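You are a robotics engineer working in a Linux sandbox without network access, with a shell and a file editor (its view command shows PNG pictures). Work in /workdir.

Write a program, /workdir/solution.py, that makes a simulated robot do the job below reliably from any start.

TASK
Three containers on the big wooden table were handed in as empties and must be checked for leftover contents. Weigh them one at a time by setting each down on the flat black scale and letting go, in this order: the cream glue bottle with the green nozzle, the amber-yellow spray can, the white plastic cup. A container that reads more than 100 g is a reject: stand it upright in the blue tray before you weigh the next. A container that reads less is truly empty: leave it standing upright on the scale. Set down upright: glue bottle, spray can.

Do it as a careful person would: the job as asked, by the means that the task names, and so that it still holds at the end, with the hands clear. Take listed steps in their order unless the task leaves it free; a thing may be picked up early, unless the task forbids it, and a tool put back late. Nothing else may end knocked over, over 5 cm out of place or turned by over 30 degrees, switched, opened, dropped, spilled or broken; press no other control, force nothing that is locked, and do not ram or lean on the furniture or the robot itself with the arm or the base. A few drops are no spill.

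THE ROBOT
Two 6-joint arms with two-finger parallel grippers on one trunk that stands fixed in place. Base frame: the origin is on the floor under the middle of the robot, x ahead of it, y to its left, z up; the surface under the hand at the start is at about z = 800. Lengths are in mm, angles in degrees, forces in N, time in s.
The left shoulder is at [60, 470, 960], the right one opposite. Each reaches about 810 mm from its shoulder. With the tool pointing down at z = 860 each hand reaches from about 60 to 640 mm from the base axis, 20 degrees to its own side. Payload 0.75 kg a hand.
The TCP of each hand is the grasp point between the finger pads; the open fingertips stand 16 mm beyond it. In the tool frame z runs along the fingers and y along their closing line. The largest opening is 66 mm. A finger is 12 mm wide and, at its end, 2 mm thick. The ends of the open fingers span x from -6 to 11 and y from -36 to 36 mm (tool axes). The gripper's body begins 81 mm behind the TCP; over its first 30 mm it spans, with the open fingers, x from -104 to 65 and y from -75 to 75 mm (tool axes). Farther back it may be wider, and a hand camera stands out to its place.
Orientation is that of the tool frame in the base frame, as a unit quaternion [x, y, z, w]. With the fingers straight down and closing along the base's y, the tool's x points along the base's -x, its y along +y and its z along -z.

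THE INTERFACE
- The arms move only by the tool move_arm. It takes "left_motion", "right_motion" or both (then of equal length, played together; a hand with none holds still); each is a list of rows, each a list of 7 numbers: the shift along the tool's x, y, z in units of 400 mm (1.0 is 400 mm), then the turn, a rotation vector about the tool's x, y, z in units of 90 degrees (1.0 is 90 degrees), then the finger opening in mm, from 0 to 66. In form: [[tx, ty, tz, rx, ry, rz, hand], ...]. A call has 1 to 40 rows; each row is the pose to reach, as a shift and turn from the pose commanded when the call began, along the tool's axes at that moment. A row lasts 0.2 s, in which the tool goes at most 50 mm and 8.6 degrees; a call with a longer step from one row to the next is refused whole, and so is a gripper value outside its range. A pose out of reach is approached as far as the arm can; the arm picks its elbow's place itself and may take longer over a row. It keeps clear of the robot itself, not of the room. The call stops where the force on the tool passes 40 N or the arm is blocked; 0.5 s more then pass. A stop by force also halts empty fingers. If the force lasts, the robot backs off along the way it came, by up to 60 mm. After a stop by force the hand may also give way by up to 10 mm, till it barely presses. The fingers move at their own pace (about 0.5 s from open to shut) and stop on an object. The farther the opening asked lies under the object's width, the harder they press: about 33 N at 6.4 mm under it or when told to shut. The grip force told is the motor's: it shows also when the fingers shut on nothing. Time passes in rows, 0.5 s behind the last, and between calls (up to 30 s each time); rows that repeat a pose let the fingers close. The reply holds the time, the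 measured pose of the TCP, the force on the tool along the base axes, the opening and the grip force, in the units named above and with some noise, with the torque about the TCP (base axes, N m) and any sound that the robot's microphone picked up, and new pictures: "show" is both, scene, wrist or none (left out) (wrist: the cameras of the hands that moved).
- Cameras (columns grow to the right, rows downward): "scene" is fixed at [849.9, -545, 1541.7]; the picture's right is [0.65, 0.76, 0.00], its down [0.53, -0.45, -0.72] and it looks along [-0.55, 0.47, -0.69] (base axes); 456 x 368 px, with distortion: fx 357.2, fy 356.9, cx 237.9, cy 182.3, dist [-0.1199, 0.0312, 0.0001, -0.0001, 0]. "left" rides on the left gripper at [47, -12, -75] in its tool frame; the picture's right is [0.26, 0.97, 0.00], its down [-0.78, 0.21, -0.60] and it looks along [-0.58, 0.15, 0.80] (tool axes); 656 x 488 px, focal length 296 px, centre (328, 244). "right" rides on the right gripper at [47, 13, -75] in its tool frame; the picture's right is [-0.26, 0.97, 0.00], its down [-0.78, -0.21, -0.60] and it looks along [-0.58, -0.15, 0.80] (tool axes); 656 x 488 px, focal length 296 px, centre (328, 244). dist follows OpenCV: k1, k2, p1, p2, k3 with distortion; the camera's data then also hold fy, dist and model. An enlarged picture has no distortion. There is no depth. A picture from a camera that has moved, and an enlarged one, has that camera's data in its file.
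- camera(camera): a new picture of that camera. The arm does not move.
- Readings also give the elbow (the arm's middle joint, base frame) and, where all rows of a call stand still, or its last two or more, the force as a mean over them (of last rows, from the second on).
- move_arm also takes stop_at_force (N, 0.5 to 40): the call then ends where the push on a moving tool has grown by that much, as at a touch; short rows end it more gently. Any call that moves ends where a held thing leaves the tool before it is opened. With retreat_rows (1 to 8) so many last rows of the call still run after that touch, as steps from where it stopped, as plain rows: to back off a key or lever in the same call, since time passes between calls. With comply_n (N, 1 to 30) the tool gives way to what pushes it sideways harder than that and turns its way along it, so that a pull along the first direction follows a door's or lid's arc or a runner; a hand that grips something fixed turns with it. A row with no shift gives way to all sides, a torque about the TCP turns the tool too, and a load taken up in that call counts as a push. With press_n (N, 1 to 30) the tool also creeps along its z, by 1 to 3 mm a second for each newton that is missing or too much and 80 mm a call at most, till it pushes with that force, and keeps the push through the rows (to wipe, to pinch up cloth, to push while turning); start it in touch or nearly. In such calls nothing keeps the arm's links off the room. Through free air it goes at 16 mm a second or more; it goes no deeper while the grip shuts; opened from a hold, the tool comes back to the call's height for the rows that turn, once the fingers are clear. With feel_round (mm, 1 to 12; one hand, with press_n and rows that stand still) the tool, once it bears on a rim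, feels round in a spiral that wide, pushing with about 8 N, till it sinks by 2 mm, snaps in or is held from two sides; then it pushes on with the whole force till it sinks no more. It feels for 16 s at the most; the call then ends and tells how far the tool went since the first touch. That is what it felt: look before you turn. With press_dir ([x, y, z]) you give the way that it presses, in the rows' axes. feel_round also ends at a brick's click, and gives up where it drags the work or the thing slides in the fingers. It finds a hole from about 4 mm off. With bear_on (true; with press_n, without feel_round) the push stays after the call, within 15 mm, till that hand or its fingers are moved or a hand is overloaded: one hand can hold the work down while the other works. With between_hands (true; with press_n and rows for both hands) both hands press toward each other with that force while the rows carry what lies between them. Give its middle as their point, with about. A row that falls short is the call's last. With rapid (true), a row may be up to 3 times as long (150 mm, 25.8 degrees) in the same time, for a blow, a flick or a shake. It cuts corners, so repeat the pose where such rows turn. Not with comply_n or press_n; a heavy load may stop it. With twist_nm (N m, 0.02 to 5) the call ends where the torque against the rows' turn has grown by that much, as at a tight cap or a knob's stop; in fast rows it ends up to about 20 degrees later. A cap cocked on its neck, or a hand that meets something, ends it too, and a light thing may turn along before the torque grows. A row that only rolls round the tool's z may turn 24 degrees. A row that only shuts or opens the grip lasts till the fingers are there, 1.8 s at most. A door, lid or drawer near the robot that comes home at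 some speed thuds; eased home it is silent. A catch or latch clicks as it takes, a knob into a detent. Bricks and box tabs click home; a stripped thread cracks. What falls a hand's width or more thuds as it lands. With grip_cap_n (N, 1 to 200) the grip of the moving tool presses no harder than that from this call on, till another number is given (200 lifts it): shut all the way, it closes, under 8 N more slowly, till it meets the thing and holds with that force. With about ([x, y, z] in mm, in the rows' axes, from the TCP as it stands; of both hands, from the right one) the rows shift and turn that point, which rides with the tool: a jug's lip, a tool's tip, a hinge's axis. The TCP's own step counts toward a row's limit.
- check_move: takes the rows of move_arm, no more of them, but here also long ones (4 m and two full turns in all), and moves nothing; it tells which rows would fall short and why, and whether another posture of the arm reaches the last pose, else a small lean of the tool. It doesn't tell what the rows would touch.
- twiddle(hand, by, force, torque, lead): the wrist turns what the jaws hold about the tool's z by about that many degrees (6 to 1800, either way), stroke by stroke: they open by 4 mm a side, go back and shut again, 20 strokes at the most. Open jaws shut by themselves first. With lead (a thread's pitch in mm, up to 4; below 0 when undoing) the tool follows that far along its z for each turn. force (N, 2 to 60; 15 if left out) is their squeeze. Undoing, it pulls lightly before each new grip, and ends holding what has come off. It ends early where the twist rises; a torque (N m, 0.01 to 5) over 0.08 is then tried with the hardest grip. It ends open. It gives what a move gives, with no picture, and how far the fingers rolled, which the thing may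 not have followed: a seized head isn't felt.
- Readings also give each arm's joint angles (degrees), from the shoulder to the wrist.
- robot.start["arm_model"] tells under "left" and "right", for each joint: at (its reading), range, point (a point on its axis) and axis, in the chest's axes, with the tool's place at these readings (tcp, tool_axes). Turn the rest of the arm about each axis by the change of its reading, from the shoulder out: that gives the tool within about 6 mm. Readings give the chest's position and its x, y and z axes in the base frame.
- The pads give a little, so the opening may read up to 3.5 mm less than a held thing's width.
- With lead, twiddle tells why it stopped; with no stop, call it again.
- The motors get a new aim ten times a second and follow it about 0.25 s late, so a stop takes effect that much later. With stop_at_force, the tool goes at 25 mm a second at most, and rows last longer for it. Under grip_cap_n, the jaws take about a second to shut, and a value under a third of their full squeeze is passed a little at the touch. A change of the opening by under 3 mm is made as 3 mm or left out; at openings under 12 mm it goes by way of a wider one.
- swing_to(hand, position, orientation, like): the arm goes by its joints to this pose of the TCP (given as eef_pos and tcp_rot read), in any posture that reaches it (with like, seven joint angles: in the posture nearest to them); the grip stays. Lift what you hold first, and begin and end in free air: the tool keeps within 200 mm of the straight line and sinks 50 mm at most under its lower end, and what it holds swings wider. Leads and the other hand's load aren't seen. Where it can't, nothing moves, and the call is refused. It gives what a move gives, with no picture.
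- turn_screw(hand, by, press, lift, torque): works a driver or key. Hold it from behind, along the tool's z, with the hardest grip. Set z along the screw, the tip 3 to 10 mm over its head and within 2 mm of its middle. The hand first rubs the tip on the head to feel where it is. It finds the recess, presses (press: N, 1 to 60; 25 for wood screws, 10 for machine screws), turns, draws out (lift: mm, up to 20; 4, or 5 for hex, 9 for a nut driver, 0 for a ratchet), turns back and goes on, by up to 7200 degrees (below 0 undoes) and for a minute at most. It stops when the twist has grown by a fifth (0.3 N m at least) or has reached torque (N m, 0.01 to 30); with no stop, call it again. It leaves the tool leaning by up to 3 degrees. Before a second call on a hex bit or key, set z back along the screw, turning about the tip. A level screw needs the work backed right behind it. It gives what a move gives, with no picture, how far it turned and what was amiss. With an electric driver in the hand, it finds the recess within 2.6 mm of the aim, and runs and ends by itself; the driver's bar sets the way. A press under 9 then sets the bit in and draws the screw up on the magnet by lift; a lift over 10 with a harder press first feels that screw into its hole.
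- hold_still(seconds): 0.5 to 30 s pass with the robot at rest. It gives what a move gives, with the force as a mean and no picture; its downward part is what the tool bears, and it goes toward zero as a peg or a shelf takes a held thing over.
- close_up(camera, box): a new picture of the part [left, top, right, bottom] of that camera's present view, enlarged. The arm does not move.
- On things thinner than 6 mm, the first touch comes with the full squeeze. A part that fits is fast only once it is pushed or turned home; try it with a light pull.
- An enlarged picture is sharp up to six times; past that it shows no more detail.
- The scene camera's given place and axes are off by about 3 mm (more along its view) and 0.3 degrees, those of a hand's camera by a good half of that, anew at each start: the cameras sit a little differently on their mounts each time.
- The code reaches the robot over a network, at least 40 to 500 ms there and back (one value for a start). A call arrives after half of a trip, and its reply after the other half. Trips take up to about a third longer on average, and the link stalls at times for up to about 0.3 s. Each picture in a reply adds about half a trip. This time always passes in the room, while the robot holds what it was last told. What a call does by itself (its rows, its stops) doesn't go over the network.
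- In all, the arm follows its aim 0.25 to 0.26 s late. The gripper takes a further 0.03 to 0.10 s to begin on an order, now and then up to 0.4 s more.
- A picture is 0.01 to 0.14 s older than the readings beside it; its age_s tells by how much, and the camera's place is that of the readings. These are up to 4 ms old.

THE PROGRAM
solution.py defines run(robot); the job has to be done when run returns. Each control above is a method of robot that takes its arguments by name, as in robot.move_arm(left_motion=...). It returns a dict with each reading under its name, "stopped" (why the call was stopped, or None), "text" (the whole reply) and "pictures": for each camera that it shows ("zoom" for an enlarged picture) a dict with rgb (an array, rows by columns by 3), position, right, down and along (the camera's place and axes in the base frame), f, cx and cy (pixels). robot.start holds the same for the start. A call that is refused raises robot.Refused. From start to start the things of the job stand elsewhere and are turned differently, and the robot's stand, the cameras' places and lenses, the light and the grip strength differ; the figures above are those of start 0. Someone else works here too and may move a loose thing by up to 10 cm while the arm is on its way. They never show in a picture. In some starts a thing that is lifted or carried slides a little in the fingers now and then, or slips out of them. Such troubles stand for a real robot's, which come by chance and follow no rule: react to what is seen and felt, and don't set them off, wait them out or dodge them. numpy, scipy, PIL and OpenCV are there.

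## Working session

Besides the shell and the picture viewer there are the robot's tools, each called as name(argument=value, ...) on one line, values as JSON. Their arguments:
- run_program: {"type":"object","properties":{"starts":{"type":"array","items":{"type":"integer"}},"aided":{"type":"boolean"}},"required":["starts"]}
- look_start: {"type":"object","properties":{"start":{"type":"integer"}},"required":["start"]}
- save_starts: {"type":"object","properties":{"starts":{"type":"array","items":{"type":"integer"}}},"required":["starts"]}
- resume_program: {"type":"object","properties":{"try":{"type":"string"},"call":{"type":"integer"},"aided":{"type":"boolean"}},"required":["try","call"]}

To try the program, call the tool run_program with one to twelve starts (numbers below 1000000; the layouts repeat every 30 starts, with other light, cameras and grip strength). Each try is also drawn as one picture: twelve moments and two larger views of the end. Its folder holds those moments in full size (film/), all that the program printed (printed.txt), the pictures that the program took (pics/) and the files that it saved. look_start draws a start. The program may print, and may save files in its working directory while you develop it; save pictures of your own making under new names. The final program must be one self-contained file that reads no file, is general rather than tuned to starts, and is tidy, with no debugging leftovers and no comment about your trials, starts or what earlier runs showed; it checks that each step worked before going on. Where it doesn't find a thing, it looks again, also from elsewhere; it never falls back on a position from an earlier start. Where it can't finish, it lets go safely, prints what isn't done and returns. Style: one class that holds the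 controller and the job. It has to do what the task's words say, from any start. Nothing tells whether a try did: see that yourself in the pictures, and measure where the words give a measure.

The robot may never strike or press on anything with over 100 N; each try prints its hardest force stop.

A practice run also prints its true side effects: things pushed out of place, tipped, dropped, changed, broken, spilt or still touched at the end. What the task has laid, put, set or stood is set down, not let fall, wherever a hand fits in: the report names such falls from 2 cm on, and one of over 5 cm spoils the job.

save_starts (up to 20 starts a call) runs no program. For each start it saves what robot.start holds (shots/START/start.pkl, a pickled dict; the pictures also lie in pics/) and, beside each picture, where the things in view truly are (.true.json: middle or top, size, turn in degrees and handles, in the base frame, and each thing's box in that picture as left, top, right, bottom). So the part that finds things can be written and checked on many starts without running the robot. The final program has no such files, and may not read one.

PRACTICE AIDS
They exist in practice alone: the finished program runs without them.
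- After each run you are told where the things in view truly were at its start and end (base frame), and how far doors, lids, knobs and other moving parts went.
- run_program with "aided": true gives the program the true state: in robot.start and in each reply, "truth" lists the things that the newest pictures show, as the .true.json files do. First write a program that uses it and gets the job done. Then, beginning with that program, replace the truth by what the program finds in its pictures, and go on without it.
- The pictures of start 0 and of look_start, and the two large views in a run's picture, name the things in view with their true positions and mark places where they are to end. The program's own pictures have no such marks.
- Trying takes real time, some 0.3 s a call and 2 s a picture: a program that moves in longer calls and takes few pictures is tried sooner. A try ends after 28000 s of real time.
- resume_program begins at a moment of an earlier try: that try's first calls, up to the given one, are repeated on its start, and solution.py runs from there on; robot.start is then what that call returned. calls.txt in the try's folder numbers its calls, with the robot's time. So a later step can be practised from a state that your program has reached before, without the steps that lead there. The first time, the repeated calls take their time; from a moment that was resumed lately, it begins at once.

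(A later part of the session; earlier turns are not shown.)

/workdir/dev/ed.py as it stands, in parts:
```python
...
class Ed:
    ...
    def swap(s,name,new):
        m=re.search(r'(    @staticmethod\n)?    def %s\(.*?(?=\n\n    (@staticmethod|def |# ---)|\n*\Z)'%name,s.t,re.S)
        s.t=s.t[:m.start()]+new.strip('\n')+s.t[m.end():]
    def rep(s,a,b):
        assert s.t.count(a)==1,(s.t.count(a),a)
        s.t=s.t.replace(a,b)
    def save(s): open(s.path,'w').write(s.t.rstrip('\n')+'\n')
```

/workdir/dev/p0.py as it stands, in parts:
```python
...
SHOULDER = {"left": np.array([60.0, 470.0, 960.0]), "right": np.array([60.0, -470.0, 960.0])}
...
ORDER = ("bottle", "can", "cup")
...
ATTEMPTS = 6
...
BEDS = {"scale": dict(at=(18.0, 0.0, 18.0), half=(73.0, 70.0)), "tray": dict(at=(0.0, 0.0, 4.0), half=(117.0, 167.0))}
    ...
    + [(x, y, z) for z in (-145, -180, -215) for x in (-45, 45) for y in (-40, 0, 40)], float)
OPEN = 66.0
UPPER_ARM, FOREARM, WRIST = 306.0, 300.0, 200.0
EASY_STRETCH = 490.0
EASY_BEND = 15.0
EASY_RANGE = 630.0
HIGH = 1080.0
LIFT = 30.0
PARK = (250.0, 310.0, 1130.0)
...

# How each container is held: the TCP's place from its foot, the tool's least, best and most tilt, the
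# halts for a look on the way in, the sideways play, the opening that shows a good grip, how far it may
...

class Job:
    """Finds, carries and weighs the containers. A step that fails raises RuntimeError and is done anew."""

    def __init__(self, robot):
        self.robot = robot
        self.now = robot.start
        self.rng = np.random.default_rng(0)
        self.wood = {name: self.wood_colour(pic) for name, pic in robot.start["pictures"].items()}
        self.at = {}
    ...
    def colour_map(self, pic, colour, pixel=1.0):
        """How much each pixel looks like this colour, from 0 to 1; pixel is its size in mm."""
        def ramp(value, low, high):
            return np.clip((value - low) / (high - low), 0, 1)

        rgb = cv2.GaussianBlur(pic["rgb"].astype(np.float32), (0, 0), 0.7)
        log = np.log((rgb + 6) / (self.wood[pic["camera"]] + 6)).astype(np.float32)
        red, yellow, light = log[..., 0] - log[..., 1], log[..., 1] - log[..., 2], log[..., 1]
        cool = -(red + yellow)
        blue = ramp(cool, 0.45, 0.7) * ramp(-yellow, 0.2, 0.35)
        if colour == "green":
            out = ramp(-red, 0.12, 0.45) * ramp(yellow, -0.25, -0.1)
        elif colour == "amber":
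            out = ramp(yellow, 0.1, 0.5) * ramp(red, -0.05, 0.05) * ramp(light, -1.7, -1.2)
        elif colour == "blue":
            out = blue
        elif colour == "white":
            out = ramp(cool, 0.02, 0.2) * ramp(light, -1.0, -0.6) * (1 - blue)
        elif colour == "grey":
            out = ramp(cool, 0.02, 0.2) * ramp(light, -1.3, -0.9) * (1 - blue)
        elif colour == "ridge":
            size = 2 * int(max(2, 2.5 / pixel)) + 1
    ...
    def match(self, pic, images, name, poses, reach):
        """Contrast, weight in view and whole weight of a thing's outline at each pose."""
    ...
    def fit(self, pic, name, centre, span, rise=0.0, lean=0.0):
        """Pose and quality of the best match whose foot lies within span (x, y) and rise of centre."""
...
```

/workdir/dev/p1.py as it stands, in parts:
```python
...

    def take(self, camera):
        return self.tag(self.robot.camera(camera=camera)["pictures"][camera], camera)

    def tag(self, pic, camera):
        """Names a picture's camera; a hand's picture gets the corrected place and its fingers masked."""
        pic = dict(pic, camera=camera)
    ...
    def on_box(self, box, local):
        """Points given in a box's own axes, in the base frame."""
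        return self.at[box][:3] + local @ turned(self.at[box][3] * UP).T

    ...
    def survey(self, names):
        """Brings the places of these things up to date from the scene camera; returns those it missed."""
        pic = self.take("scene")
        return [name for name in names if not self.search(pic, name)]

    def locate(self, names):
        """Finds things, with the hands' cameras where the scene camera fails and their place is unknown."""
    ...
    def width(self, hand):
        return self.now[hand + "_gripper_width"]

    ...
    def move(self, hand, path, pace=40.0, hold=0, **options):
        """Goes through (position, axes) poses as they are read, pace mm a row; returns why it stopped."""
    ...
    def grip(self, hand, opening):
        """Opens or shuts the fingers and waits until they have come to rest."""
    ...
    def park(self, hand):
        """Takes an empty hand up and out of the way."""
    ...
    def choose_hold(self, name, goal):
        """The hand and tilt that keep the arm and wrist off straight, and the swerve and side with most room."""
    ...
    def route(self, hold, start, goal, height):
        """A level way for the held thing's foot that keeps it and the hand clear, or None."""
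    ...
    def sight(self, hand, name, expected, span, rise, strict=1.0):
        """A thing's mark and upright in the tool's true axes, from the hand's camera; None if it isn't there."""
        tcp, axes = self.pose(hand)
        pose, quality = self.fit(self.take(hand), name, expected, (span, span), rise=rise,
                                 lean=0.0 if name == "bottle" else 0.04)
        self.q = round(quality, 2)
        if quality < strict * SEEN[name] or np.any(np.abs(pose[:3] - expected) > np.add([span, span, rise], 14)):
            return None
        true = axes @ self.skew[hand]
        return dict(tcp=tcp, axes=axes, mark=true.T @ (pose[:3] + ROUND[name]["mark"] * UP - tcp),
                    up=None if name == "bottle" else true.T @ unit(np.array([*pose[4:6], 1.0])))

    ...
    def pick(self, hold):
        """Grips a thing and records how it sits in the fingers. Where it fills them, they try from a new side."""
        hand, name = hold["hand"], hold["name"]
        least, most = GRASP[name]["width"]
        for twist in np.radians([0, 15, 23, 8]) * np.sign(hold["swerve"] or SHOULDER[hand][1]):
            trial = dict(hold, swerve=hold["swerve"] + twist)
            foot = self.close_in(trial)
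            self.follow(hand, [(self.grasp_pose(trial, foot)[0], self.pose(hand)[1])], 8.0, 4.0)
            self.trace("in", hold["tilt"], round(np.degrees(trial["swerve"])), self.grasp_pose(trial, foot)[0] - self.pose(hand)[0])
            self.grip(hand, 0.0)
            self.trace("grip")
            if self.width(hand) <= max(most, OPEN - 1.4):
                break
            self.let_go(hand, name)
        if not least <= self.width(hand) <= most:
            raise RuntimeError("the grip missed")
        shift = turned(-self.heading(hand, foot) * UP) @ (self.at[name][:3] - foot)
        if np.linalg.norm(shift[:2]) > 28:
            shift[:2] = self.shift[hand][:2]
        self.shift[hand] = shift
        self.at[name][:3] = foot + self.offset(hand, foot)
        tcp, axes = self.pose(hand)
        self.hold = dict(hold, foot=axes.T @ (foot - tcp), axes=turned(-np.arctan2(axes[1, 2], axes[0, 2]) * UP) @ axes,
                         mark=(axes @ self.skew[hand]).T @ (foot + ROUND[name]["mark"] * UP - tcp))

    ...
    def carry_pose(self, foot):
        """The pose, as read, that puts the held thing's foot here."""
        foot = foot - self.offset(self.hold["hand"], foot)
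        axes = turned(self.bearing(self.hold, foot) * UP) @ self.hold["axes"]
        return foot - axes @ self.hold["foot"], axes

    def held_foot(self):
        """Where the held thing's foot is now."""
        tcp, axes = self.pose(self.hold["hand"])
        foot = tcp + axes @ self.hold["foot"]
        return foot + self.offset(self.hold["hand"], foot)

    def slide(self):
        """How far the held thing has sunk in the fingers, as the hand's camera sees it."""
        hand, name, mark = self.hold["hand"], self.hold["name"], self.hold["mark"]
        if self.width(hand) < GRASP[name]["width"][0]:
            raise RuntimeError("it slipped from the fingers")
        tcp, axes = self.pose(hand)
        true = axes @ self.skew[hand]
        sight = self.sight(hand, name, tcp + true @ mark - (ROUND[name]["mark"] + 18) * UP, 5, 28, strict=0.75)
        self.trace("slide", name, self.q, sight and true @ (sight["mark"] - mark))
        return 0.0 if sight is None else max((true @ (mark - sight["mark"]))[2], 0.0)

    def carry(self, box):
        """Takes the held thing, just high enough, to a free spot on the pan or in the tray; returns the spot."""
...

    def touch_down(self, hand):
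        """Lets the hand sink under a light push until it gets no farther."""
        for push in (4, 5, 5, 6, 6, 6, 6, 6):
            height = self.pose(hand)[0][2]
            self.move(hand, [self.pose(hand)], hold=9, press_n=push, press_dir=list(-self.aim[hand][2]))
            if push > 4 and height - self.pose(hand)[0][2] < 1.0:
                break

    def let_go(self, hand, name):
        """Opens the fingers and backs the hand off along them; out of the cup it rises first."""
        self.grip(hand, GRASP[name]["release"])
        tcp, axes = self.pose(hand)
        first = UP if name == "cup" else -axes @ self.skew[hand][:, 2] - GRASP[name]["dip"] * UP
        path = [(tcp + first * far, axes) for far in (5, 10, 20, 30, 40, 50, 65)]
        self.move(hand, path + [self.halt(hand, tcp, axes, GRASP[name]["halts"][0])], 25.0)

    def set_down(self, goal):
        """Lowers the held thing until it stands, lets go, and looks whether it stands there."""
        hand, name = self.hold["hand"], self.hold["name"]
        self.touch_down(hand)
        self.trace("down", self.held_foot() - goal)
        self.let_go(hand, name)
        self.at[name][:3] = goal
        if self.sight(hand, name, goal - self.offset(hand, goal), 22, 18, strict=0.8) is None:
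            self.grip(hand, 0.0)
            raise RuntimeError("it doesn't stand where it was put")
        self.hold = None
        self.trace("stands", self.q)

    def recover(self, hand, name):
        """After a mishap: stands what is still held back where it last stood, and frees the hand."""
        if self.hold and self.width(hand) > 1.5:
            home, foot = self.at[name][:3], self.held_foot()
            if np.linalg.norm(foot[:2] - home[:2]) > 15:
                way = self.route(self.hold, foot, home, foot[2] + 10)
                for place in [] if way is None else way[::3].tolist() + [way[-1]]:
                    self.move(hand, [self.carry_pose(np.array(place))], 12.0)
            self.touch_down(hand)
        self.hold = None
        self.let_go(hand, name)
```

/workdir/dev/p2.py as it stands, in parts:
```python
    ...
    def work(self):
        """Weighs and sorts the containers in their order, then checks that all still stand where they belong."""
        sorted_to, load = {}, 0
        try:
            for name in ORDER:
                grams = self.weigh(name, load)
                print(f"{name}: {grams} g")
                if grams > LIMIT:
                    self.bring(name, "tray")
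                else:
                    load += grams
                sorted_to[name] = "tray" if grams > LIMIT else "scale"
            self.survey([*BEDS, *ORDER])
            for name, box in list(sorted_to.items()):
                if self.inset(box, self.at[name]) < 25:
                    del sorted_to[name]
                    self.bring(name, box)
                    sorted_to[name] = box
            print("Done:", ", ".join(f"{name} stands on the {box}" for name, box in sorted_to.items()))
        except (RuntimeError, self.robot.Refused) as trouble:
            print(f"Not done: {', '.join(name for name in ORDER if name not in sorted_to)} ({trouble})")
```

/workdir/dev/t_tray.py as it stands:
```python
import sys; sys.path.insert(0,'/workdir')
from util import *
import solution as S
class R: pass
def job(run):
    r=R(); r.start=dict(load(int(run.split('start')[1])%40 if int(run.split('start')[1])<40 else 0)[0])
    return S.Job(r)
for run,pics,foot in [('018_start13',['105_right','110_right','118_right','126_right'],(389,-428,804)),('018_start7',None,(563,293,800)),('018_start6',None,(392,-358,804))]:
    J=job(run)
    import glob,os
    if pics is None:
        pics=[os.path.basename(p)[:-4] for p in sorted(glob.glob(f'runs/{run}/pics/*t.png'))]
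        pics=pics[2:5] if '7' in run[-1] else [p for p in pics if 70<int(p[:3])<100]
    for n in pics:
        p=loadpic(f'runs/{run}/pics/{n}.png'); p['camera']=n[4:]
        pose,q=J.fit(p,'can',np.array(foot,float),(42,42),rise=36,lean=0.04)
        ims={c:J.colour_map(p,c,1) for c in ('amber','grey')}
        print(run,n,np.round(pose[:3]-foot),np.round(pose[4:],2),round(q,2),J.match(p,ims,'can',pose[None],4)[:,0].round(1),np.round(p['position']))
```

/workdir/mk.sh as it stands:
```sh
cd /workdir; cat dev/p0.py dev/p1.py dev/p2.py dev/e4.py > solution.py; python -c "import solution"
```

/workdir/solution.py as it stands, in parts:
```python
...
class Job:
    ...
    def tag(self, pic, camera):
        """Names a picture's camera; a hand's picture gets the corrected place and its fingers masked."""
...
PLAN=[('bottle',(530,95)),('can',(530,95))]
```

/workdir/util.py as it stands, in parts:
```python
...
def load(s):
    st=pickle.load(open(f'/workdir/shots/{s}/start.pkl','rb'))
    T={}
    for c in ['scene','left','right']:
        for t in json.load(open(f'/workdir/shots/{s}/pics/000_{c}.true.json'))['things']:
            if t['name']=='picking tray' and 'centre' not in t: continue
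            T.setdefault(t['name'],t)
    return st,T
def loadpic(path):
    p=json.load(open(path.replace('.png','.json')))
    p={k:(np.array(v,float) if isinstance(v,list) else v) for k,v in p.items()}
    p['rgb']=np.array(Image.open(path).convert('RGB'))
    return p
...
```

run_program(starts=[24,7], aided=true)

```text
start 24: the program ran to its end; ended at 125 s after 77 calls; force stops 2, the hardest at 40 N; side effects: none; picture: runs/021_start24/film.png
truly, at the start (base frame, mm): glue bottle middle [369.0, 291.0, 902.0], turned -28.0 degrees; parts scale pan top [518.0, 75.0, 818.0], turned -90.0 degrees; picking tray top [450.0, -250.0, 804.0], turned -90.0 degrees; lacquer spray can middle [544.0, 222.0, 888.0], turned 179.0 degrees; mixing cup middle [348.0, 10.0, 840.0], turned -90.0 degrees; lacquer spray can nozzle middle [544.0, 222.0, 985.0], slid to -0.0 (shut 0.0, open 5.0); parts scale tare button middle [414.0, 20.0, 819.0], slid to -0.0 (shut 0.0, open 2.0); parts scale middle [500.0, 75.0, 809.0], turned -90.0 degrees; picking tray middle [450.0, -250.0, 825.0], turned -90.0 degrees
truly, at the end (base frame, mm): glue bottle middle [512.0, 97.0, 920.0], turned -32.0 degrees; parts scale pan top [518.0, 75.0, 818.0], turned -90.0 degrees; picking tray top [450.0, -250.0, 804.0], turned -90.0 degrees; lacquer spray can middle [544.0, 222.0, 888.0], turned 179.0 degrees; mixing cup middle [348.0, 10.0, 840.0], turned -90.0 degrees; lacquer spray can nozzle middle [544.0, 222.0, 985.0], slid to -0.0 (shut 0.0, open 5.0); picking tray middle [450.0, -250.0, 825.0], turned -90.0 degrees
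truly, parts that move: lacquer spray can nozzle slides from 0 (shut) to 5 (open) mm: -0 at the start, -0 to -0 on the way, -0 at the end; parts scale tare button slides from 0 (shut) to 2 (open) mm: -0 at the start, -0 to -0 on the way, -0 at the end
bottle: the right hand fell short by 20 mm
bottle: stopped in row 3 (right hand): the force on the tool passed its limit at 40 N (the readings are from after the stop); the commanded pose is now the measured one
the bottle did not get to the tray

start 7: the program ran to its end; ended at 109 s after 72 calls; force stops 2, the hardest at 40 N; side effects: none; picture: runs/021_start7/film.png
truly, at the start (base frame, mm): glue bottle middle [447.0, 314.0, 902.0], turned -111.0 degrees; parts scale pan top [518.0, 75.0, 818.0], turned -90.0 degrees; picking tray top [424.0, -230.0, 804.0], turned -95.0 degrees; lacquer spray can middle [563.0, 293.0, 888.0], turned 73.0 degrees; mixing cup middle [348.0, 10.0, 840.0], turned -90.0 degrees; lacquer spray can nozzle middle [563.0, 293.0, 985.0], slid to -0.0 (shut 0.0, open 5.0); parts scale tare button middle [414.0, 20.0, 819.0], slid to -0.0 (shut 0.0, open 2.0); picking tray middle [424.0, -230.0, 825.0], turned -95.0 degrees; parts scale middle [500.0, 75.0, 809.0], turned -90.0 degrees
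truly, at the end (base frame, mm): glue bottle middle [540.0, 69.0, 920.0], turned -134.0 degrees; parts scale pan top [518.0, 75.0, 818.0], turned -90.0 degrees; picking tray top [424.0, -230.0, 804.0], turned -95.0 degrees; lacquer spray can middle [563.0, 293.0, 888.0], turned 73.0 degrees; mixing cup middle [348.0, 10.0, 840.0], turned -90.0 degrees; lacquer spray can nozzle middle [563.0, 293.0, 985.0], slid to -0.0 (shut 0.0, open 5.0); picking tray middle [424.0, -230.0, 825.0], turned -95.0 degrees
truly, parts that move: lacquer spray can nozzle slides from 0 (shut) to 5 (open) mm: -0 at the start, -0 to -0 on the way, -0 at the end; parts scale tare button slides from 0 (shut) to 2 (open) mm: -0 at the start, -0 to -0 on the way, -0 at the end
bottle: stopped in row 1 (right hand): the force on the tool passed its limit at 40 N (the readings are from after the stop); the commanded pose is now the measured one
bottle: stopped in row 3 (right hand): the force on the tool passed its limit at 40 N (the readings are from after the stop); the commanded pose is now the measured one
the bottle did not get to the tray
```

```bash
cd /workdir && for s in 24 7; do echo == $s; cut -c1-140 runs/021_start$s/out.txt; done
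```

```text
== 24
hand left
in 45 0
grip
down
hand right
in 60 0
58 3 [531. 113. 988.] [-6. -5.  3.] [51. 53.  0. 37.  1. 30. -1.] 28.9 
59 3 [531. 113. 988.] [-5. -5.  3.] [51. 54.  0. 37.  1. 30. -1.] 28.9 
grip
62 6 [ 531.  112. 1037.] [-11. -14.  -5.] [51. 59.  0. 17.  0. 46. -0.] 27.3 
63 2 [ 531.  112. 1037.] [-10. -13.  -4.] [51. 59.  0. 16.  0. 46. -0.] 26.9 
65 2 [ 532.  113. 1018.] [14. 15. -6.] [51. 60.  0. 18. -1. 45.  1.] 27.3 
66 3 [ 531.  114. 1035.] [ 1.  2. -9.] [51. 62.  0. 11. -0. 48.  0.] 27.3 
67 2 [ 531.  114. 1031.] [  4.   4. -14.] [51. 62.  0. 12. -0. 48.  0.] 27.3 
trouble the right hand fell short by 20 mm
69 10 [532. 114. 996.] [-17. -21.  -7.] [51. 60.  0. 22. -0. 43.  0.] 27.3 stopped in row 5 (right hand):
71 10 [533. 115. 991.] [16. 20.  6.] [51. 59.  0. 24. -0. 40.  0.] 26.9 
74 10 [533. 116. 991.] [17. 22.  8.] [51. 59.  0. 24. -0. 40.  0.] 26.9 
hand right
in 60 0
95 3 [507. 106. 989.] [-12. -18.  -2.] [52. 46.  0. 51.  0. 22. -2.] 28.1 
96 3 [508. 106. 989.] [-11. -16.  -1.] [52. 46.  0. 51.  0. 23. -2.] 27.7 
grip
99 6 [ 507.  106. 1034.] [-17. -24.  -9.] [52. 46.  0. 41.  0. 34. -2.] 27.3 
100 2 [ 509.  106. 1046.] [-13. -18.  -9.] [52. 46.  0. 39. -1. 34. -1.] 27.3 
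102 39 [ 509.  100. 1008.] [-14. -20.  -8.] [52. 46.  0. 45.  0. 32. -2.] 26.9 stopped in row 3 (right hand):
trouble stopped in row 3 (right hand): the force on the tool passed its limit at 40 N (the readings are from after the stop); the commanded 
104 2 [504.  95. 990.] [21. 26. -4.] [52. 44.  0. 53. -0. 24. -1.] 26.9 
105 3 [ 506.  104. 1038.] [-10. -15. -10.] [52. 44.  0. 47. -0. 27. -2.] 27.3 
108 10 [ 506.  105. 1018.] [7. 9. 2.] [52. 44.  0. 51. -1. 22. -1.] 26.9 
110 10 [504. 106. 996.] [1. 3. 4.] [52. 44.  0. 55.  1. 18. -3.] 26.9 
113 10 [505. 108. 992.] [5. 6. 6.] [52. 45.  0. 56.  1. 15. -3.] 26.9 
116 10 [505. 108. 992.] [4. 5. 8.] [52. 45.  0. 56.  1. 15. -2.] 26.9 
== 7
hand left
in 45 0
grip
down
hand right
in 60 0
52 3 [552.  88. 982.] [-18. -19.   0.] [49. 51.  0. 42. -1. 26.  2.] 27.5 
53 3 [552.  88. 982.] [-16. -18.   0.] [49. 51.  0. 42. -1. 26.  2.] 27.5 
grip
56 6 [ 553.   88. 1034.] [-22. -26. -11.] [48. 54.  0. 27. -0. 40.  1.] 27.2 
56 1 [ 554.   88. 1036.] [-18. -19. -11.] [48. 54.  0. 26.  1. 40.  1.] 27.2 
57 1 [ 555.   88. 1034.] [-0. -1. -6.] [48. 54.  0. 27. -0. 40.  2.] 27.2 
58 1 [ 554.   89. 1037.] [ -8.  -9. -12.] [49. 54.  0. 26. -0. 40.  1.] 27.2 
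59 1 [ 552.   90. 1024.] [-20. -24. -11.] [49. 54.  0. 28.  1. 39.  1.] 27.2 stopped in row 1 (right hand):
trouble stopped in row 1 (right hand): the force on the tool passed its limit at 40 N (the readings are from after the stop); the commanded 
62 10 [552.  91. 988.] [12. 14.  1.] [49. 54.  0. 35.  1. 33.  0.] 27.2 
65 10 [553.  91. 983.] [ 9. 10.  2.] [49. 53.  0. 38.  1. 30.  0.] 27.2 
67 10 [554.  91. 983.] [17. 19.  8.] [48. 53.  0. 39.  1. 28.  0.] 27.2 
hand right
in 60 0
88 3 [555.  78. 981.] [-16. -18.  -1.] [48. 49.  0. 47.  0. 24.  2.] 28.2 
89 3 [555.  78. 981.] [-15. -16.   0.] [48. 49.  0. 47.  0. 24.  2.] 28.2 
grip
92 6 [ 555.   77. 1030.] [-24. -25. -10.] [48. 50.  0. 36. -0. 36.  2.] 26.9 
93 2 [ 555.   78. 1034.] [-18. -20. -12.] [48. 50.  0. 35.  0. 36.  2.] 26.9 
94 1 [ 556.   78. 1040.] [ 2.  4. -3.] [48. 50.  0. 34.  0. 36.  2.] 26.9 
95 31 [ 557.   71. 1005.] [-20. -21.  -9.] [47. 50.  0. 40.  0. 34.  2.] 26.9 stopped in row 3 (right hand):
trouble stopped in row 3 (right hand): the force on the tool passed its limit at 40 N (the readings are from after the stop); the commanded 
98 10 [557.  73. 983.] [4. 4. 2.] [48. 50.  0. 44.  0. 29.  2.] 26.9 
101 10 [558.  74. 982.] [3. 2. 4.] [48. 50.  0. 45.  0. 27.  2.] 26.9 
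```

```bash
cd /workdir && python - <<'EOF'
import glob,re,numpy as np
n=0
for f in sorted(glob.glob('runs/0*/log.txt')):
    L=open(f).read().splitlines(); last={}; held=None; out=[]
    for l in L:
        w=l.split()
        if len(w)>3 and w[1]=='sight' and w[3] in('bottle','can','cup'): cur=w[3]
        if len(w)>1 and w[1]=='grip': last.pop(cur,None)
        if len(w)>1 and w[1] in('stands','trouble'): last.pop(cur,None)
        m=re.match(r'(\d+) search scene (\w+) ([\d.-]+) \[(.*)\]',l)
        if m and float(m[3])>{"bottle": 0.5, "can": 0.3, "cup": 0.45, "scale": 0.35, "tray": 0.45}[m[2]]:
            p=np.array(m[4].split()[:2],float)
            if m[2] in last and np.linalg.norm(p-last[m[2]])>30: out.append(f'{m[1]}s {m[2]} {(p-last[m[2]]).round()} q{m[3]}')
            last[m[2]]=p
    n+=bool(last)
    if out: print(f[5:-8],out[:4])
print(n)
EOF
```

```text
42
```

```bash
cd /workdir && cat dev/ed.py && cat > dev/t_blue.py <<'EOF'
exec(open('dev/t_tray.py').read().split('for run,pics')[0])
import glob,os,re
orig=S.Job.colour_map
def variant(k,lo):
    def cm(self,pic,colour,pixel=1.0):
        out=orig(self,pic,colour,pixel)
        if colour=='amber' and k: out=out-k*orig(self,pic,'blue',pixel)
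        return out
    return cm
cases=[('018_start13',['105_right','110_right','118_right'],(389,-428,804)),('018_start6',['076_right','081_right','087_right','090_right','092_right'],(392,-358,804))]
for run,pics,foot in cases:
    J=job(run)
    for n in pics:
        p=loadpic(f'runs/{run}/pics/{n}.png'); p['camera']=n[4:]; s=''
        for k in (0,0.4,0.7):
            S.Job.colour_map=variant(k,0)
            pose,q=J.fit(p,'can',np.array(foot,float),(42,42),rise=36,lean=0.04)
            s+=f' | {np.round(pose[:3]-foot)} {np.round(pose[4:],2)} {q:.2f}'
        print(run,n,s)
EOF
sh mk.sh; python dev/t_blue.py
```

```text
import re
class Ed:
    def __init__(s,path): s.path=path; s.t=open(path).read()
    def swap(s,name,new):
        m=re.search(r'(    @staticmethod\n)?    def %s\(.*?(?=\n\n    (@staticmethod|def |# ---)|\n*\Z)'%name,s.t,re.S)
        s.t=s.t[:m.start()]+new.strip('\n')+s.t[m.end():]
    def rep(s,a,b):
        assert s.t.count(a)==1,(s.t.count(a),a)
        s.t=s.t.replace(a,b)
    def save(s): open(s.path,'w').write(s.t.rstrip('\n')+'\n')
018_start13 105_right  | [16. 12. -4.] [0.07 0.03] 0.42 | [-2. 13. 13.] [-0.01 -0.01] 0.46 | [-3. 13. 13.] [-0.   -0.01] 0.53
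018_start13 110_right  | [ 24.   7. -11.] [0.03 0.05] 0.40 | [5. 9. 3.] [0.14 0.  ] 0.47 | [4. 9. 3.] [0.14 0.  ] 0.54
018_start13 118_right  | [23.  8. -8.] [0.04 0.04] 0.41 | [ 1.  9. 14.] [-0.01 -0.  ] 0.46 | [ 4. 10.  5.] [0.12 0.01] 0.54
018_start6 076_right  | [-4. -9. -0.] [-0.05 -0.04] 0.30 | [-9. -9. -2.] [-0.02 -0.05] 0.34 | [-9. -9. -2.] [-0.02 -0.05] 0.36
018_start6 081_right  | [ -2.  -5. -17.] [ 0.05 -0.03] 0.62 | [ -1.  -5. -17.] [ 0.05 -0.03] 0.65 | [ -2.  -5. -18.] [ 0.07 -0.03] 0.69
018_start6 087_right  | [ 17.  10. -17.] [0.19 0.01] 0.46 | [ 16.  10. -16.] [ 0.19 -0.  ] 0.48 | [-2.  7.  4.] [ 0.03 -0.06] 0.52
018_start6 090_right  | [ 5. -0.  2.] [-0.   -0.05] 0.51 | [2. 0. 3.] [ 0.02 -0.05] 0.53 | [ 1. -0.  3.] [ 0.03 -0.06] 0.56
018_start6 092_right  | [ 8. -2.  2.] [-0.03 -0.05] 0.44 | [ 8. -2.  2.] [-0.03 -0.05] 0.46 | [ 8. -2.  2.] [-0.03 -0.05] 0.48
```

```bash
cd /workdir && cat > dev/t_false.py <<'EOF'
import sys; sys.path.insert(0,'/workdir')
from util import *
import solution as S
from multiprocessing import Pool
orig=S.Job.colour_map
def f(s):
    st,T=load(s)
    class R: start=st
    J=S.Job(R); res=[]
    pic=J.tag(st['pictures']['scene'],'scene')
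    tray=np.array([*T['picking tray']['centre'][:2],800.]); can=np.array([*T['lacquer spray can']['centre'][:2],800.])
    for k in (0,0.7):
        def cm(self,pic,colour,pixel=1.0):
            out=orig(self,pic,colour,pixel)
            return out-k*orig(self,pic,'blue',pixel) if colour=='amber' else out
        S.Job.colour_map=cm
        res+=[J.fit(pic,'can',can,(60,60))[1],J.fit(pic,'can',tray,(260,280))[1]]
    return res
r=np.array(Pool(4).map(f,range(0,40,2)))
print(r.min(0).round(2),np.median(r,0).round(2),r.max(0).round(2))
EOF
python dev/t_false.py; nproc
```

```text
[0.28 0.09 0.28 0.11] [0.47 0.13 0.47 0.17] [0.63 0.22 0.63 0.22]
2
```

```bash
cd /workdir && python - <<'EOF'
import sys; sys.path.insert(0,'dev')
from ed import Ed
e=Ed('dev/p0.py')
e.rep('''out = ramp(yellow, 0.1, 0.5) * ramp(red, -0.05, 0.05) * ramp(light, -1.7, -1.2)''',
      '''out = ramp(yellow, 0.1, 0.5) * ramp(red, -0.05, 0.05) * ramp(light, -1.7, -1.2) - 0.7 * blue''')
e.rep('"""How much each pixel looks like this colour, from 0 to 1; pixel is its size in mm."""',
      '"""How much each pixel looks like this colour, 1 at the most; pixel is its size in mm."""')
e.rep('EASY_RANGE = 630.0\n','EASY_RANGE = 630.0\nFULL_RANGE = 692.0\n')
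a=e.t.index('# How each container is held'); b=e.t.index('class Job')
e.t=e.t[:a]+'''# How each container is held.
#   height, beyond, aside: the TCP's place from its foot; slope: the lean of the wall that is pinched
#   tilts: the tool's least, best and most tilt; halts: how far off the hand stops for a look on its way in
#   dip: how much flatter than its fingers the hand goes in and out; play: the sideways miss that does no harm
#   width: the openings that show a good grip; hangs: the least at which it may still hang in the fingers
#   slack: how far it may slide before it is gripped anew; release: the opening to let go; bulk: radii and heights
GRASP = {
    "bottle": dict(height=166.0, beyond=3.0, aside=0.0, slope=0.0, tilts=(35, 43, 60), halts=(130, 80, 45),
                   dip=0.0, play=2.0, width=(24, 36), hangs=4.0, slack=5.0, release=OPEN,
                   bulk=((31, 150), (20, 205))),
    "can": dict(height=118.0, beyond=0.0, aside=0.0, slope=0.0, tilts=(37, 42, 60), halts=(165, 115, 75, 50),
                dip=0.85, play=0.6, width=(56, SNUG), hangs=56.0, slack=10.0, release=OPEN,
                bulk=((33, 165), (20, 192))),
    "cup": dict(height=66.0, beyond=6.0, aside=39.5, slope=4.0, tilts=(20, 25, 45), halts=(150, 95, 55),
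                dip=0.0, play=2.5, width=(1.5, 11), hangs=1.5, slack=7.0, release=26.0,
                bulk=((43, 80),)),
}


'''+e.t[b:]
e.rep('OPEN = 66.0\n','OPEN = 66.0\nSNUG = 64.6\n')
e.save()
e=Ed('dev/p1.py')
e.swap('take','''
    def take(self, camera):
        self.now = self.robot.camera(camera=camera)
        return self.tag(self.now["pictures"][camera], camera)
''')
e.rep('''        tcp, axes = self.pose(hand)
        pose, quality = self.fit(self.take(hand), name, expected, (span, span), rise=rise,
                                 lean=0.0 if name == "bottle" else 0.04)
''','''        pose, quality = self.fit(self.take(hand), name, expected, (span, span), rise=rise,
                                 lean=0.0 if name == "bottle" else 0.04)
        tcp, axes = self.pose(hand)
''')
e.rep('if self.width(hand) <= max(most, OPEN - 1.4):','if self.width(hand) <= SNUG:')
e.rep('''        if self.width(hand) < GRASP[name]["width"][0]:
            raise RuntimeError("it slipped from the fingers")
''','')
e.rep('''        return 0.0 if sight is None else max(''','''        if self.width(hand) < GRASP[name]["width"][0]:
            raise RuntimeError("it slipped from the fingers")
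        return 0.0 if sight is None else max(''')
e.swap('touch_down','''
    def touch_down(self):
        """Lets the held thing sink under a light push until it gets no farther."""
        hand, name = self.hold["hand"], self.hold["name"]
        for push in (4, 5, 5, 6, 6, 6, 6, 6):
            if self.width(hand) < GRASP[name]["hangs"]:
                break
            height = self.pose(hand)[0][2]
            self.move(hand, [self.pose(hand)], hold=9, press_n=push, press_dir=list(-self.aim[hand][2]))
            if push > 4 and height - self.pose(hand)[0][2] < 1.0:
                break
''')
e.rep('''        self.touch_down(hand)
        self.trace("down"''','''        self.touch_down()
        self.trace("down"''')
e.rep('''            self.grip(hand, 0.0)
            raise RuntimeError("it doesn't stand''','''            raise RuntimeError("it doesn't stand''')
e.swap('recover','''
    def recover(self, hand, name):
        """After a mishap: stands what is still held back where it last stood, and frees the hand."""
        if self.hold:
            self.grip(hand, 0.0)
        if self.hold and self.width(hand) >= GRASP[name]["hangs"]:
            home, foot = self.at[name][:3], self.held_foot()
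            way = self.route(self.hold, foot, home, foot[2] + 10) if np.linalg.norm((foot - home)[:2]) > 15 else None
            if way is not None:
                self.move(hand, [self.carry_pose(place) for place in way], 12.0)
            self.touch_down()
        self.hold = None
        self.let_go(hand, name)
''')
e.save()
e=Ed('dev/p2.py')
e.swap('bring','''
    def out_of_range(self, name, box):
        """Whether a container stands too far off for the arm that is nearest to this box."""
        shoulder = min(SHOULDER.values(), key=lambda place: np.linalg.norm(place - self.at[box][:3]))
        return np.linalg.norm(self.at[name][:2] - shoulder[:2]) > FULL_RANGE

    def bring(self, name, box):
        """Stands a container on the scale or in the tray; from afar it goes to the tray by way of the scale."""
        stage = box
        for _ in range(ATTEMPTS):
            missing = [thing for thing in self.locate([*BEDS, *ORDER]) if thing == name or thing in BEDS]
            if missing:
                raise RuntimeError(f"the {missing[0]} is not seen standing anywhere")
            stage = "scale" if stage == box and self.out_of_range(name, box) else box
            hold = self.choose_hold(name, self.on_box(stage, BEDS[stage]["at"]))
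            hand = hold["hand"]
            self.trace("hand", hand, stage)
            self.park("left" if hand == "right" else "right")
            try:
                self.pick(hold)
                self.set_down(self.carry(stage))
                if stage == box:
                    return
            except (RuntimeError, self.robot.Refused) as trouble:
                print(f"{name}: {trouble}")
                self.trace("trouble", trouble)
                self.recover(hand, name)
            finally:
                self.park(hand)
        raise RuntimeError(f"the {name} did not get to the {box}")
''')
e.rep('''print("Done:", ", ".join(f"{name} stands on the {box}" for name, box in sorted_to.items()))''',
      '''print("Done:", ", ".join(f"{name} -> {box}" for name, box in sorted_to.items()))''')
e.save()
EOF
cat > dev/e9.py <<'EOF'

    def trace(self,tag,*a):
        if tag in('hand','trouble','in','grip','down'): print(tag,*[str(x)[:60] for x in a if not isinstance(x,np.ndarray)],file=open('out.txt','a'))

def run(robot):
    np.set_printoptions(precision=0,suppress=True,linewidth=200)
    class W:
        def __init__(s): s.start=dict(robot.start); s.Refused=robot.Refused
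        def __getattr__(s,k):
            def f(**kw):
                r=getattr(robot,k)(**kw)
                if k=='move_arm' and 'right_motion' in kw and r['right_gripper_width']<65.7 and len(kw['right_motion']) not in (3,10):
                    print(round(r['clock']),len(kw['right_motion']),np.array(r['right_eef_pos']),np.array(r['right_ft_force']),np.array(r['right_joint angles']).round(),r['right_gripper_width'],(r['stopped'] or '')[:30],file=open('out.txt','a'))
                return r
            return f
    J=Job(W())
    spot=J.spot
    for name,xy in PLAN:
        J.spot=lambda hold,box: np.array([*xy,818.]) if box=='scale' else spot(hold,box)
        try:
            J.bring(name,'scale'); J.spot=spot; J.survey([name]); print(name,'far',np.linalg.norm(J.at[name][:2]-SHOULDER['right'][:2]),file=open('out.txt','a'))
            J.bring(name,'tray')
        except RuntimeError as e: print(e); break
EOF
(cat dev/p0.py dev/p1.py dev/p2.py dev/e9.py; echo "PLAN=[('bottle',(503,62)),('can',(503,62))]"; echo FULL_RANGE=800) > solution.py
```

```text
(no output)
```

run_program(starts=[24,7], aided=true)

```text
start 24: the program crashed; ended at 0 s after 1 calls; force stops 0; side effects: none; picture: runs/022_start24/film.png
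truly, at the start (base frame, mm): glue bottle middle [369.0, 291.0, 902.0], turned -28.0 degrees; parts scale pan top [518.0, 75.0, 818.0], turned -90.0 degrees; picking tray top [450.0, -250.0, 804.0], turned -90.0 degrees; lacquer spray can middle [544.0, 222.0, 888.0], turned 179.0 degrees; mixing cup middle [348.0, 10.0, 840.0], turned -90.0 degrees; lacquer spray can nozzle middle [544.0, 222.0, 985.0], slid to -0.0 (shut 0.0, open 5.0); parts scale tare button middle [414.0, 20.0, 819.0], slid to -0.0 (shut 0.0, open 2.0); parts scale middle [500.0, 75.0, 809.0], turned -90.0 degrees; picking tray middle [450.0, -250.0, 825.0], turned -90.0 degrees
truly, at the end (base frame, mm): glue bottle middle [369.0, 291.0, 902.0], turned -28.0 degrees; parts scale pan top [518.0, 75.0, 818.0], turned -90.0 degrees; picking tray top [450.0, -250.0, 804.0], turned -90.0 degrees; lacquer spray can middle [544.0, 222.0, 888.0], turned 179.0 degrees; mixing cup middle [348.0, 10.0, 840.0], turned -90.0 degrees; lacquer spray can nozzle middle [544.0, 222.0, 985.0], slid to -0.0 (shut 0.0, open 5.0); parts scale tare button middle [414.0, 20.0, 819.0], slid to -0.0 (shut 0.0, open 2.0); parts scale middle [500.0, 75.0, 809.0], turned -90.0 degrees; picking tray middle [450.0, -250.0, 825.0], turned -90.0 degrees
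truly, parts that move: lacquer spray can nozzle slides from 0 (shut) to 5 (open) mm: -0 at the start, -0 to -0 on the way, -0 at the end; parts scale tare button slides from 0 (shut) to 2 (open) mm: -0 at the start, -0 to -0 on the way, -0 at the end
Traceback (most recent call last):
  File "solution.py", line 972, in run
    J.bring(name,'scale'); J.spot=spot; J.survey([name]); print(name,'far',np.linalg.norm(J.at[name][:2]-SHOULDER['right'][:2]),file=open('out.txt','a'))
    ~~~~~~~^^^^^^^^^^^^^^
  File "solution.py", line 908, in bring
    self.park("left" if hand == "right" else "right")
    ~~~~~~~~~^^^^^^^^^^^^^^^^^^^^^^^^^^^^^^^^^^^^^^^^
  File "solution.py", line 495, in park
    if np.linalg.norm(self.pose(hand)[0] - place) > 40:
                      ~~~~~~~~~^^^^^^
  File "solution.py", line 414, in pose
    return np.array(self.now[hand + "_eef_pos"]), Rotation.from_quat(self.now[hand + "_tcp_rot"]).as_matrix()
                    ~~~~~~~~^^^^^^^^^^^^^^^^^^^
KeyError: 'right_eef_pos'

start 7: the program crashed; ended at 0 s after 1 calls; force stops 0; side effects: none; picture: runs/022_start7/film.png
truly, at the start (base frame, mm): glue bottle middle [447.0, 314.0, 902.0], turned -111.0 degrees; parts scale pan top [518.0, 75.0, 818.0], turned -90.0 degrees; picking tray top [424.0, -230.0, 804.0], turned -95.0 degrees; lacquer spray can middle [563.0, 293.0, 888.0], turned 73.0 degrees; mixing cup middle [348.0, 10.0, 840.0], turned -90.0 degrees; lacquer spray can nozzle middle [563.0, 293.0, 985.0], slid to -0.0 (shut 0.0, open 5.0); parts scale tare button middle [414.0, 20.0, 819.0], slid to -0.0 (shut 0.0, open 2.0); picking tray middle [424.0, -230.0, 825.0], turned -95.0 degrees; parts scale middle [500.0, 75.0, 809.0], turned -90.0 degrees
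truly, at the end (base frame, mm): glue bottle middle [447.0, 314.0, 902.0], turned -111.0 degrees; parts scale pan top [518.0, 75.0, 818.0], turned -90.0 degrees; picking tray top [424.0, -230.0, 804.0], turned -95.0 degrees; lacquer spray can middle [563.0, 293.0, 888.0], turned 73.0 degrees; mixing cup middle [348.0, 10.0, 840.0], turned -90.0 degrees; lacquer spray can nozzle middle [563.0, 293.0, 985.0], slid to -0.0 (shut 0.0, open 5.0); parts scale tare button middle [414.0, 20.0, 819.0], slid to -0.0 (shut 0.0, open 2.0); picking tray middle [424.0, -230.0, 825.0], turned -95.0 degrees; parts scale middle [500.0, 75.0, 809.0], turned -90.0 degrees
truly, parts that move: lacquer spray can nozzle slides from 0 (shut) to 5 (open) mm: -0 at the start, -0 to -0 on the way, -0 at the end; parts scale tare button slides from 0 (shut) to 2 (open) mm: -0 at the start, -0 to -0 on the way, -0 at the end
Traceback (most recent call last):
  File "solution.py", line 972, in run
    J.bring(name,'scale'); J.spot=spot; J.survey([name]); print(name,'far',np.linalg.norm(J.at[name][:2]-SHOULDER['right'][:2]),file=open('out.txt','a'))
    ~~~~~~~^^^^^^^^^^^^^^
  File "solution.py", line 908, in bring
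    self.park("left" if hand == "right" else "right")
    ~~~~~~~~~^^^^^^^^^^^^^^^^^^^^^^^^^^^^^^^^^^^^^^^^
  File "solution.py", line 495, in park
    if np.linalg.norm(self.pose(hand)[0] - place) > 40:
                      ~~~~~~~~~^^^^^^
  File "solution.py", line 414, in pose
    return np.array(self.now[hand + "_eef_pos"]), Rotation.from_quat(self.now[hand + "_tcp_rot"]).as_matrix()
                    ~~~~~~~~^^^^^^^^^^^^^^^^^^^
KeyError: 'right_eef_pos'
```

```bash
cd /workdir && for s in 24 7; do echo == $s; cut -c1-120 runs/022_start$s/out.txt | grep -v -E "^(grip|down)"; done
```

```text
== 24
hand left scale
== 7
hand left scale
```

```bash
cd /workdir && python - <<'EOF'
import sys; sys.path.insert(0,'dev')
from ed import Ed
e=Ed('dev/p1.py')
e.swap('take','''
    def take(self, camera):
        return self.tag(self.robot.camera(camera=camera)["pictures"][camera], camera)
''')
e.rep('''        if self.width(hand) < GRASP[name]["width"][0]:
            raise RuntimeError("it slipped from the fingers")
''','''        self.now = self.robot.hold_still(seconds=0.5)
        if self.width(hand) < GRASP[name]["width"][0]:
            raise RuntimeError("it slipped from the fingers")
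''')
e.save()
EOF
(cat dev/p0.py dev/p1.py dev/p2.py dev/e9.py; echo "PLAN=[('bottle',(503,62)),('can',(503,62))]"; echo FULL_RANGE=800) > solution.py
```

```text
(no output)
```

run_program(starts=[24,7], aided=true)

```text
start 24: the program ran to its end; ended at 279 s after 168 calls; force stops 6, the hardest at 40 N; side effects: none; picture: runs/023_start24/film.png
truly, at the start (base frame, mm): glue bottle middle [369.0, 291.0, 902.0], turned -28.0 degrees; parts scale pan top [518.0, 75.0, 818.0], turned -90.0 degrees; picking tray top [450.0, -250.0, 804.0], turned -90.0 degrees; lacquer spray can middle [544.0, 222.0, 888.0], turned 179.0 degrees; mixing cup middle [348.0, 10.0, 840.0], turned -90.0 degrees; lacquer spray can nozzle middle [544.0, 222.0, 985.0], slid to -0.0 (shut 0.0, open 5.0); parts scale tare button middle [414.0, 20.0, 819.0], slid to -0.0 (shut 0.0, open 2.0); parts scale middle [500.0, 75.0, 809.0], turned -90.0 degrees; picking tray middle [450.0, -250.0, 825.0], turned -90.0 degrees
truly, at the end (base frame, mm): glue bottle middle [513.0, 71.0, 920.0], turned -42.0 degrees; parts scale pan top [518.0, 75.0, 818.0], turned -90.0 degrees; picking tray top [450.0, -250.0, 804.0], turned -90.0 degrees; lacquer spray can middle [544.0, 222.0, 888.0], turned 179.0 degrees; mixing cup middle [348.0, 10.0, 840.0], turned -90.0 degrees; lacquer spray can nozzle middle [544.0, 222.0, 985.0], slid to -0.0 (shut 0.0, open 5.0); picking tray middle [450.0, -250.0, 825.0], turned -90.0 degrees
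truly, parts that move: lacquer spray can nozzle slides from 0 (shut) to 5 (open) mm: -0 at the start, -0 to -0 on the way, -0 at the end; parts scale tare button slides from 0 (shut) to 2 (open) mm: -0 at the start, -0 to -0 on the way, -0 at the end
bottle: stopped in row 1 (right hand): the force on the tool passed its limit at 40 N (the readings are from after the stop); the commanded pose is now the measured one
bottle: stopped in row 2 (right hand): the force on the tool passed its limit at 40 N (the readings are from after the stop); the commanded pose is now the measured one
bottle: stopped in row 2 (right hand): the force on the tool passed its limit at 40 N (the readings are from after the stop); the commanded pose is now the measured one
bottle: stopped in row 1 (right hand): the force on the tool passed its limit at 40 N (the readings are from after the stop); the commanded pose is now the measured one
bottle: stopped in row 1 (right hand): the force on the tool passed its limit at 40 N (the readings are from after the stop); the commanded pose is now the measured one
bottle: stopped in row 3 (right hand): the force on the tool passed its limit at 40 N (the readings are from after the stop); the commanded pose is now the measured one
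the bottle did not get to the tray

start 7: the program ran to its end; ended at 181 s after 126 calls; force stops 0; side effects: none; picture: runs/023_start7/film.png
truly, at the start (base frame, mm): glue bottle middle [447.0, 314.0, 902.0], turned -111.0 degrees; parts scale pan top [518.0, 75.0, 818.0], turned -90.0 degrees; picking tray top [424.0, -230.0, 804.0], turned -95.0 degrees; lacquer spray can middle [563.0, 293.0, 888.0], turned 73.0 degrees; mixing cup middle [348.0, 10.0, 840.0], turned -90.0 degrees; lacquer spray can nozzle middle [563.0, 293.0, 985.0], slid to -0.0 (shut 0.0, open 5.0); parts scale tare button middle [414.0, 20.0, 819.0], slid to -0.0 (shut 0.0, open 2.0); picking tray middle [424.0, -230.0, 825.0], turned -95.0 degrees; parts scale middle [500.0, 75.0, 809.0], turned -90.0 degrees
truly, at the end (base frame, mm): glue bottle middle [448.0, -318.0, 906.0], turned -178.0 degrees; parts scale pan top [518.0, 75.0, 818.0], turned -90.0 degrees; picking tray top [424.0, -230.0, 804.0], turned -95.0 degrees; lacquer spray can middle [461.0, -146.0, 892.0], turned 17.0 degrees; mixing cup middle [348.0, 10.0, 840.0], turned -90.0 degrees; lacquer spray can nozzle middle [461.0, -146.0, 989.0], slid to -0.0 (shut 0.0, open 5.0); picking tray middle [424.0, -230.0, 825.0], turned -95.0 degrees
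truly, parts that move: lacquer spray can nozzle slides from 0 (shut) to 5 (open) mm: -0 at the start, -0 to -0 on the way, -0 at the end; parts scale tare button slides from 0 (shut) to 2 (open) mm: -0 at the start, -0 to -0 on the way, -0 at the end; doweled stile left dowel slides from 0 (shut) to 14 (open) mm: 0 at the start, 0 to 0 on the way, 0 at the end
```

```bash
cd /workdir && for s in 24 7; do echo == $s; cut -c1-120 runs/023_start$s/out.txt | grep -v -E "^(grip|down)"; done
```

```text
== 24
hand left scale
in 45 0
bottle far 692.5340535788199
hand right tray
in 59 0
63 6 [ 502.   80. 1029.] [-11. -15. -11.] [51. 40.  0. 53. -0. 30. -0.] 27.3 
64 2 [ 504.   82. 1039.] [ -5.  -6. -11.] [51. 40.  0. 51.  0. 30. -2.] 27.3 
65 2 [ 505.   81. 1042.] [22. 29. -1.] [51. 40.  0. 52.  0. 30. -1.] 27.3 
66 1 [ 506.   78. 1040.] [6. 6. 2.] [51. 40.  0. 52. -1. 30.  0.] 26.9 stopped in row 1 (right hand):
trouble stopped in row 1 (right hand): the force on the tool passed 
hand right tray
in 60 0
102 6 [ 502.   82. 1022.] [ -8.  -9. -10.] [51. 40.  0. 54.  0. 28. -2.] 27.3 
104 2 [ 505.   82. 1039.] [ -8. -10.  -5.] [51. 40.  0. 52. -0. 29. -3.] 27.3 stopped in row 2 (right hand):
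trouble stopped in row 2 (right hand): the force on the tool passed 
hand right tray
in 60 0
140 6 [ 503.   86. 1021.] [ -8.  -8. -10.] [51. 41.  0. 52.  1. 29. -4.] 26.9 
142 2 [ 506.   86. 1037.] [-10. -16.  -6.] [51. 41.  0. 50.  1. 30. -4.] 26.9 stopped in row 2 (right hand):
trouble stopped in row 2 (right hand): the force on the tool passed 
hand right tray
in 60 0
178 6 [ 508.   86. 1020.] [ -8. -11. -11.] [51. 42.  0. 51.  0. 29. -3.] 27.3 
180 1 [ 509.   90. 1043.] [18. 23. -5.] [51. 42.  0. 48. -0. 31. -2.] 27.3 
181 1 [ 507.   90. 1040.] [-4. -5. -1.] [51. 42.  0. 48.  0. 31. -3.] 27.3 stopped in row 1 (right hand):
trouble stopped in row 1 (right hand): the force on the tool passed 
hand right tray
in 60 0
216 6 [ 508.   92. 1026.] [-11. -15. -10.] [51. 43.  0. 48.  0. 31. -3.] 27.3 
219 1 [ 509.   94. 1043.] [ -1.   0. -11.] [51. 43.  0. 46.  0. 32. -3.] 27.3 
220 1 [ 509.   93. 1042.] [ -8. -10.  -4.] [51. 43.  0. 46.  0. 31. -3.] 27.3 stopped in row 1 (right hand):
trouble stopped in row 1 (right hand): the force on the tool passed 
hand right tray
in 60 0
255 6 [ 506.   94. 1023.] [-10. -13. -12.] [52. 44.  0. 47. -0. 32. -3.] 26.9 
257 1 [ 508.   97. 1047.] [18. 24. -1.] [52. 44.  0. 44.  1. 33. -4.] 26.9 
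260 37 [ 509.   90. 1027.] [-17. -20.  -9.] [51. 43.  0. 47. -0. 32. -3.] 26.9 stopped in row 3 (right hand):
trouble stopped in row 3 (right hand): the force on the tool passed 
== 7
hand left scale
in 45 0
bottle far 693.2093058218555
hand right tray
in 59 0
60 6 [ 528.   56. 1014.] [ -7.  -8. -11.] [48. 40.  0. 55. -0. 28.  2.] 27.2 
62 2 [ 528.   55. 1044.] [  2.   3. -12.] [48. 38.  0. 54. -0. 28.  2.] 27.2 
70 32 [ 464. -333. 1050.] [13.  7. -2.] [ 30. -13.   0. 126. -70.  27.  89.] 27.2 
74 6 [ 468. -329.  994.] [ 1. -2.  2.] [ 31.  -6.   0. 131. -94.  27. 114.] 27.2 
75 2 [ 466. -332.  979.] [0. 2. 2.] [ 31.  -4.   0. 132. -94.  27. 114.] 27.2 
hand left scale
in 42 0
can far 689.4898250823459
hand right tray
in 53 0
155 6 [521.  45. 955.] [  0.  -0. -12.] [48. 42.  0. 60. -0. 29.  6.] 63.6 
156 4 [520.  47. 994.] [  3.   0. -12.] [48. 39.  0. 59. -0. 30.  6.] 63.6 
162 16 [ 469. -159. 1007.] [11. 13. -5.] [ 46.   6.   0. 109. -62.  26.  83.] 63.6 
166 7 [ 473. -159.  954.] [-0.  2.  2.] [ 46.  12.   0. 113. -84.  23. 107.] 63.6 
167 2 [ 470. -162.  932.] [-3. -4. -0.] [ 45.  14.   0. 114. -83.  22. 106.] 63.6 
```

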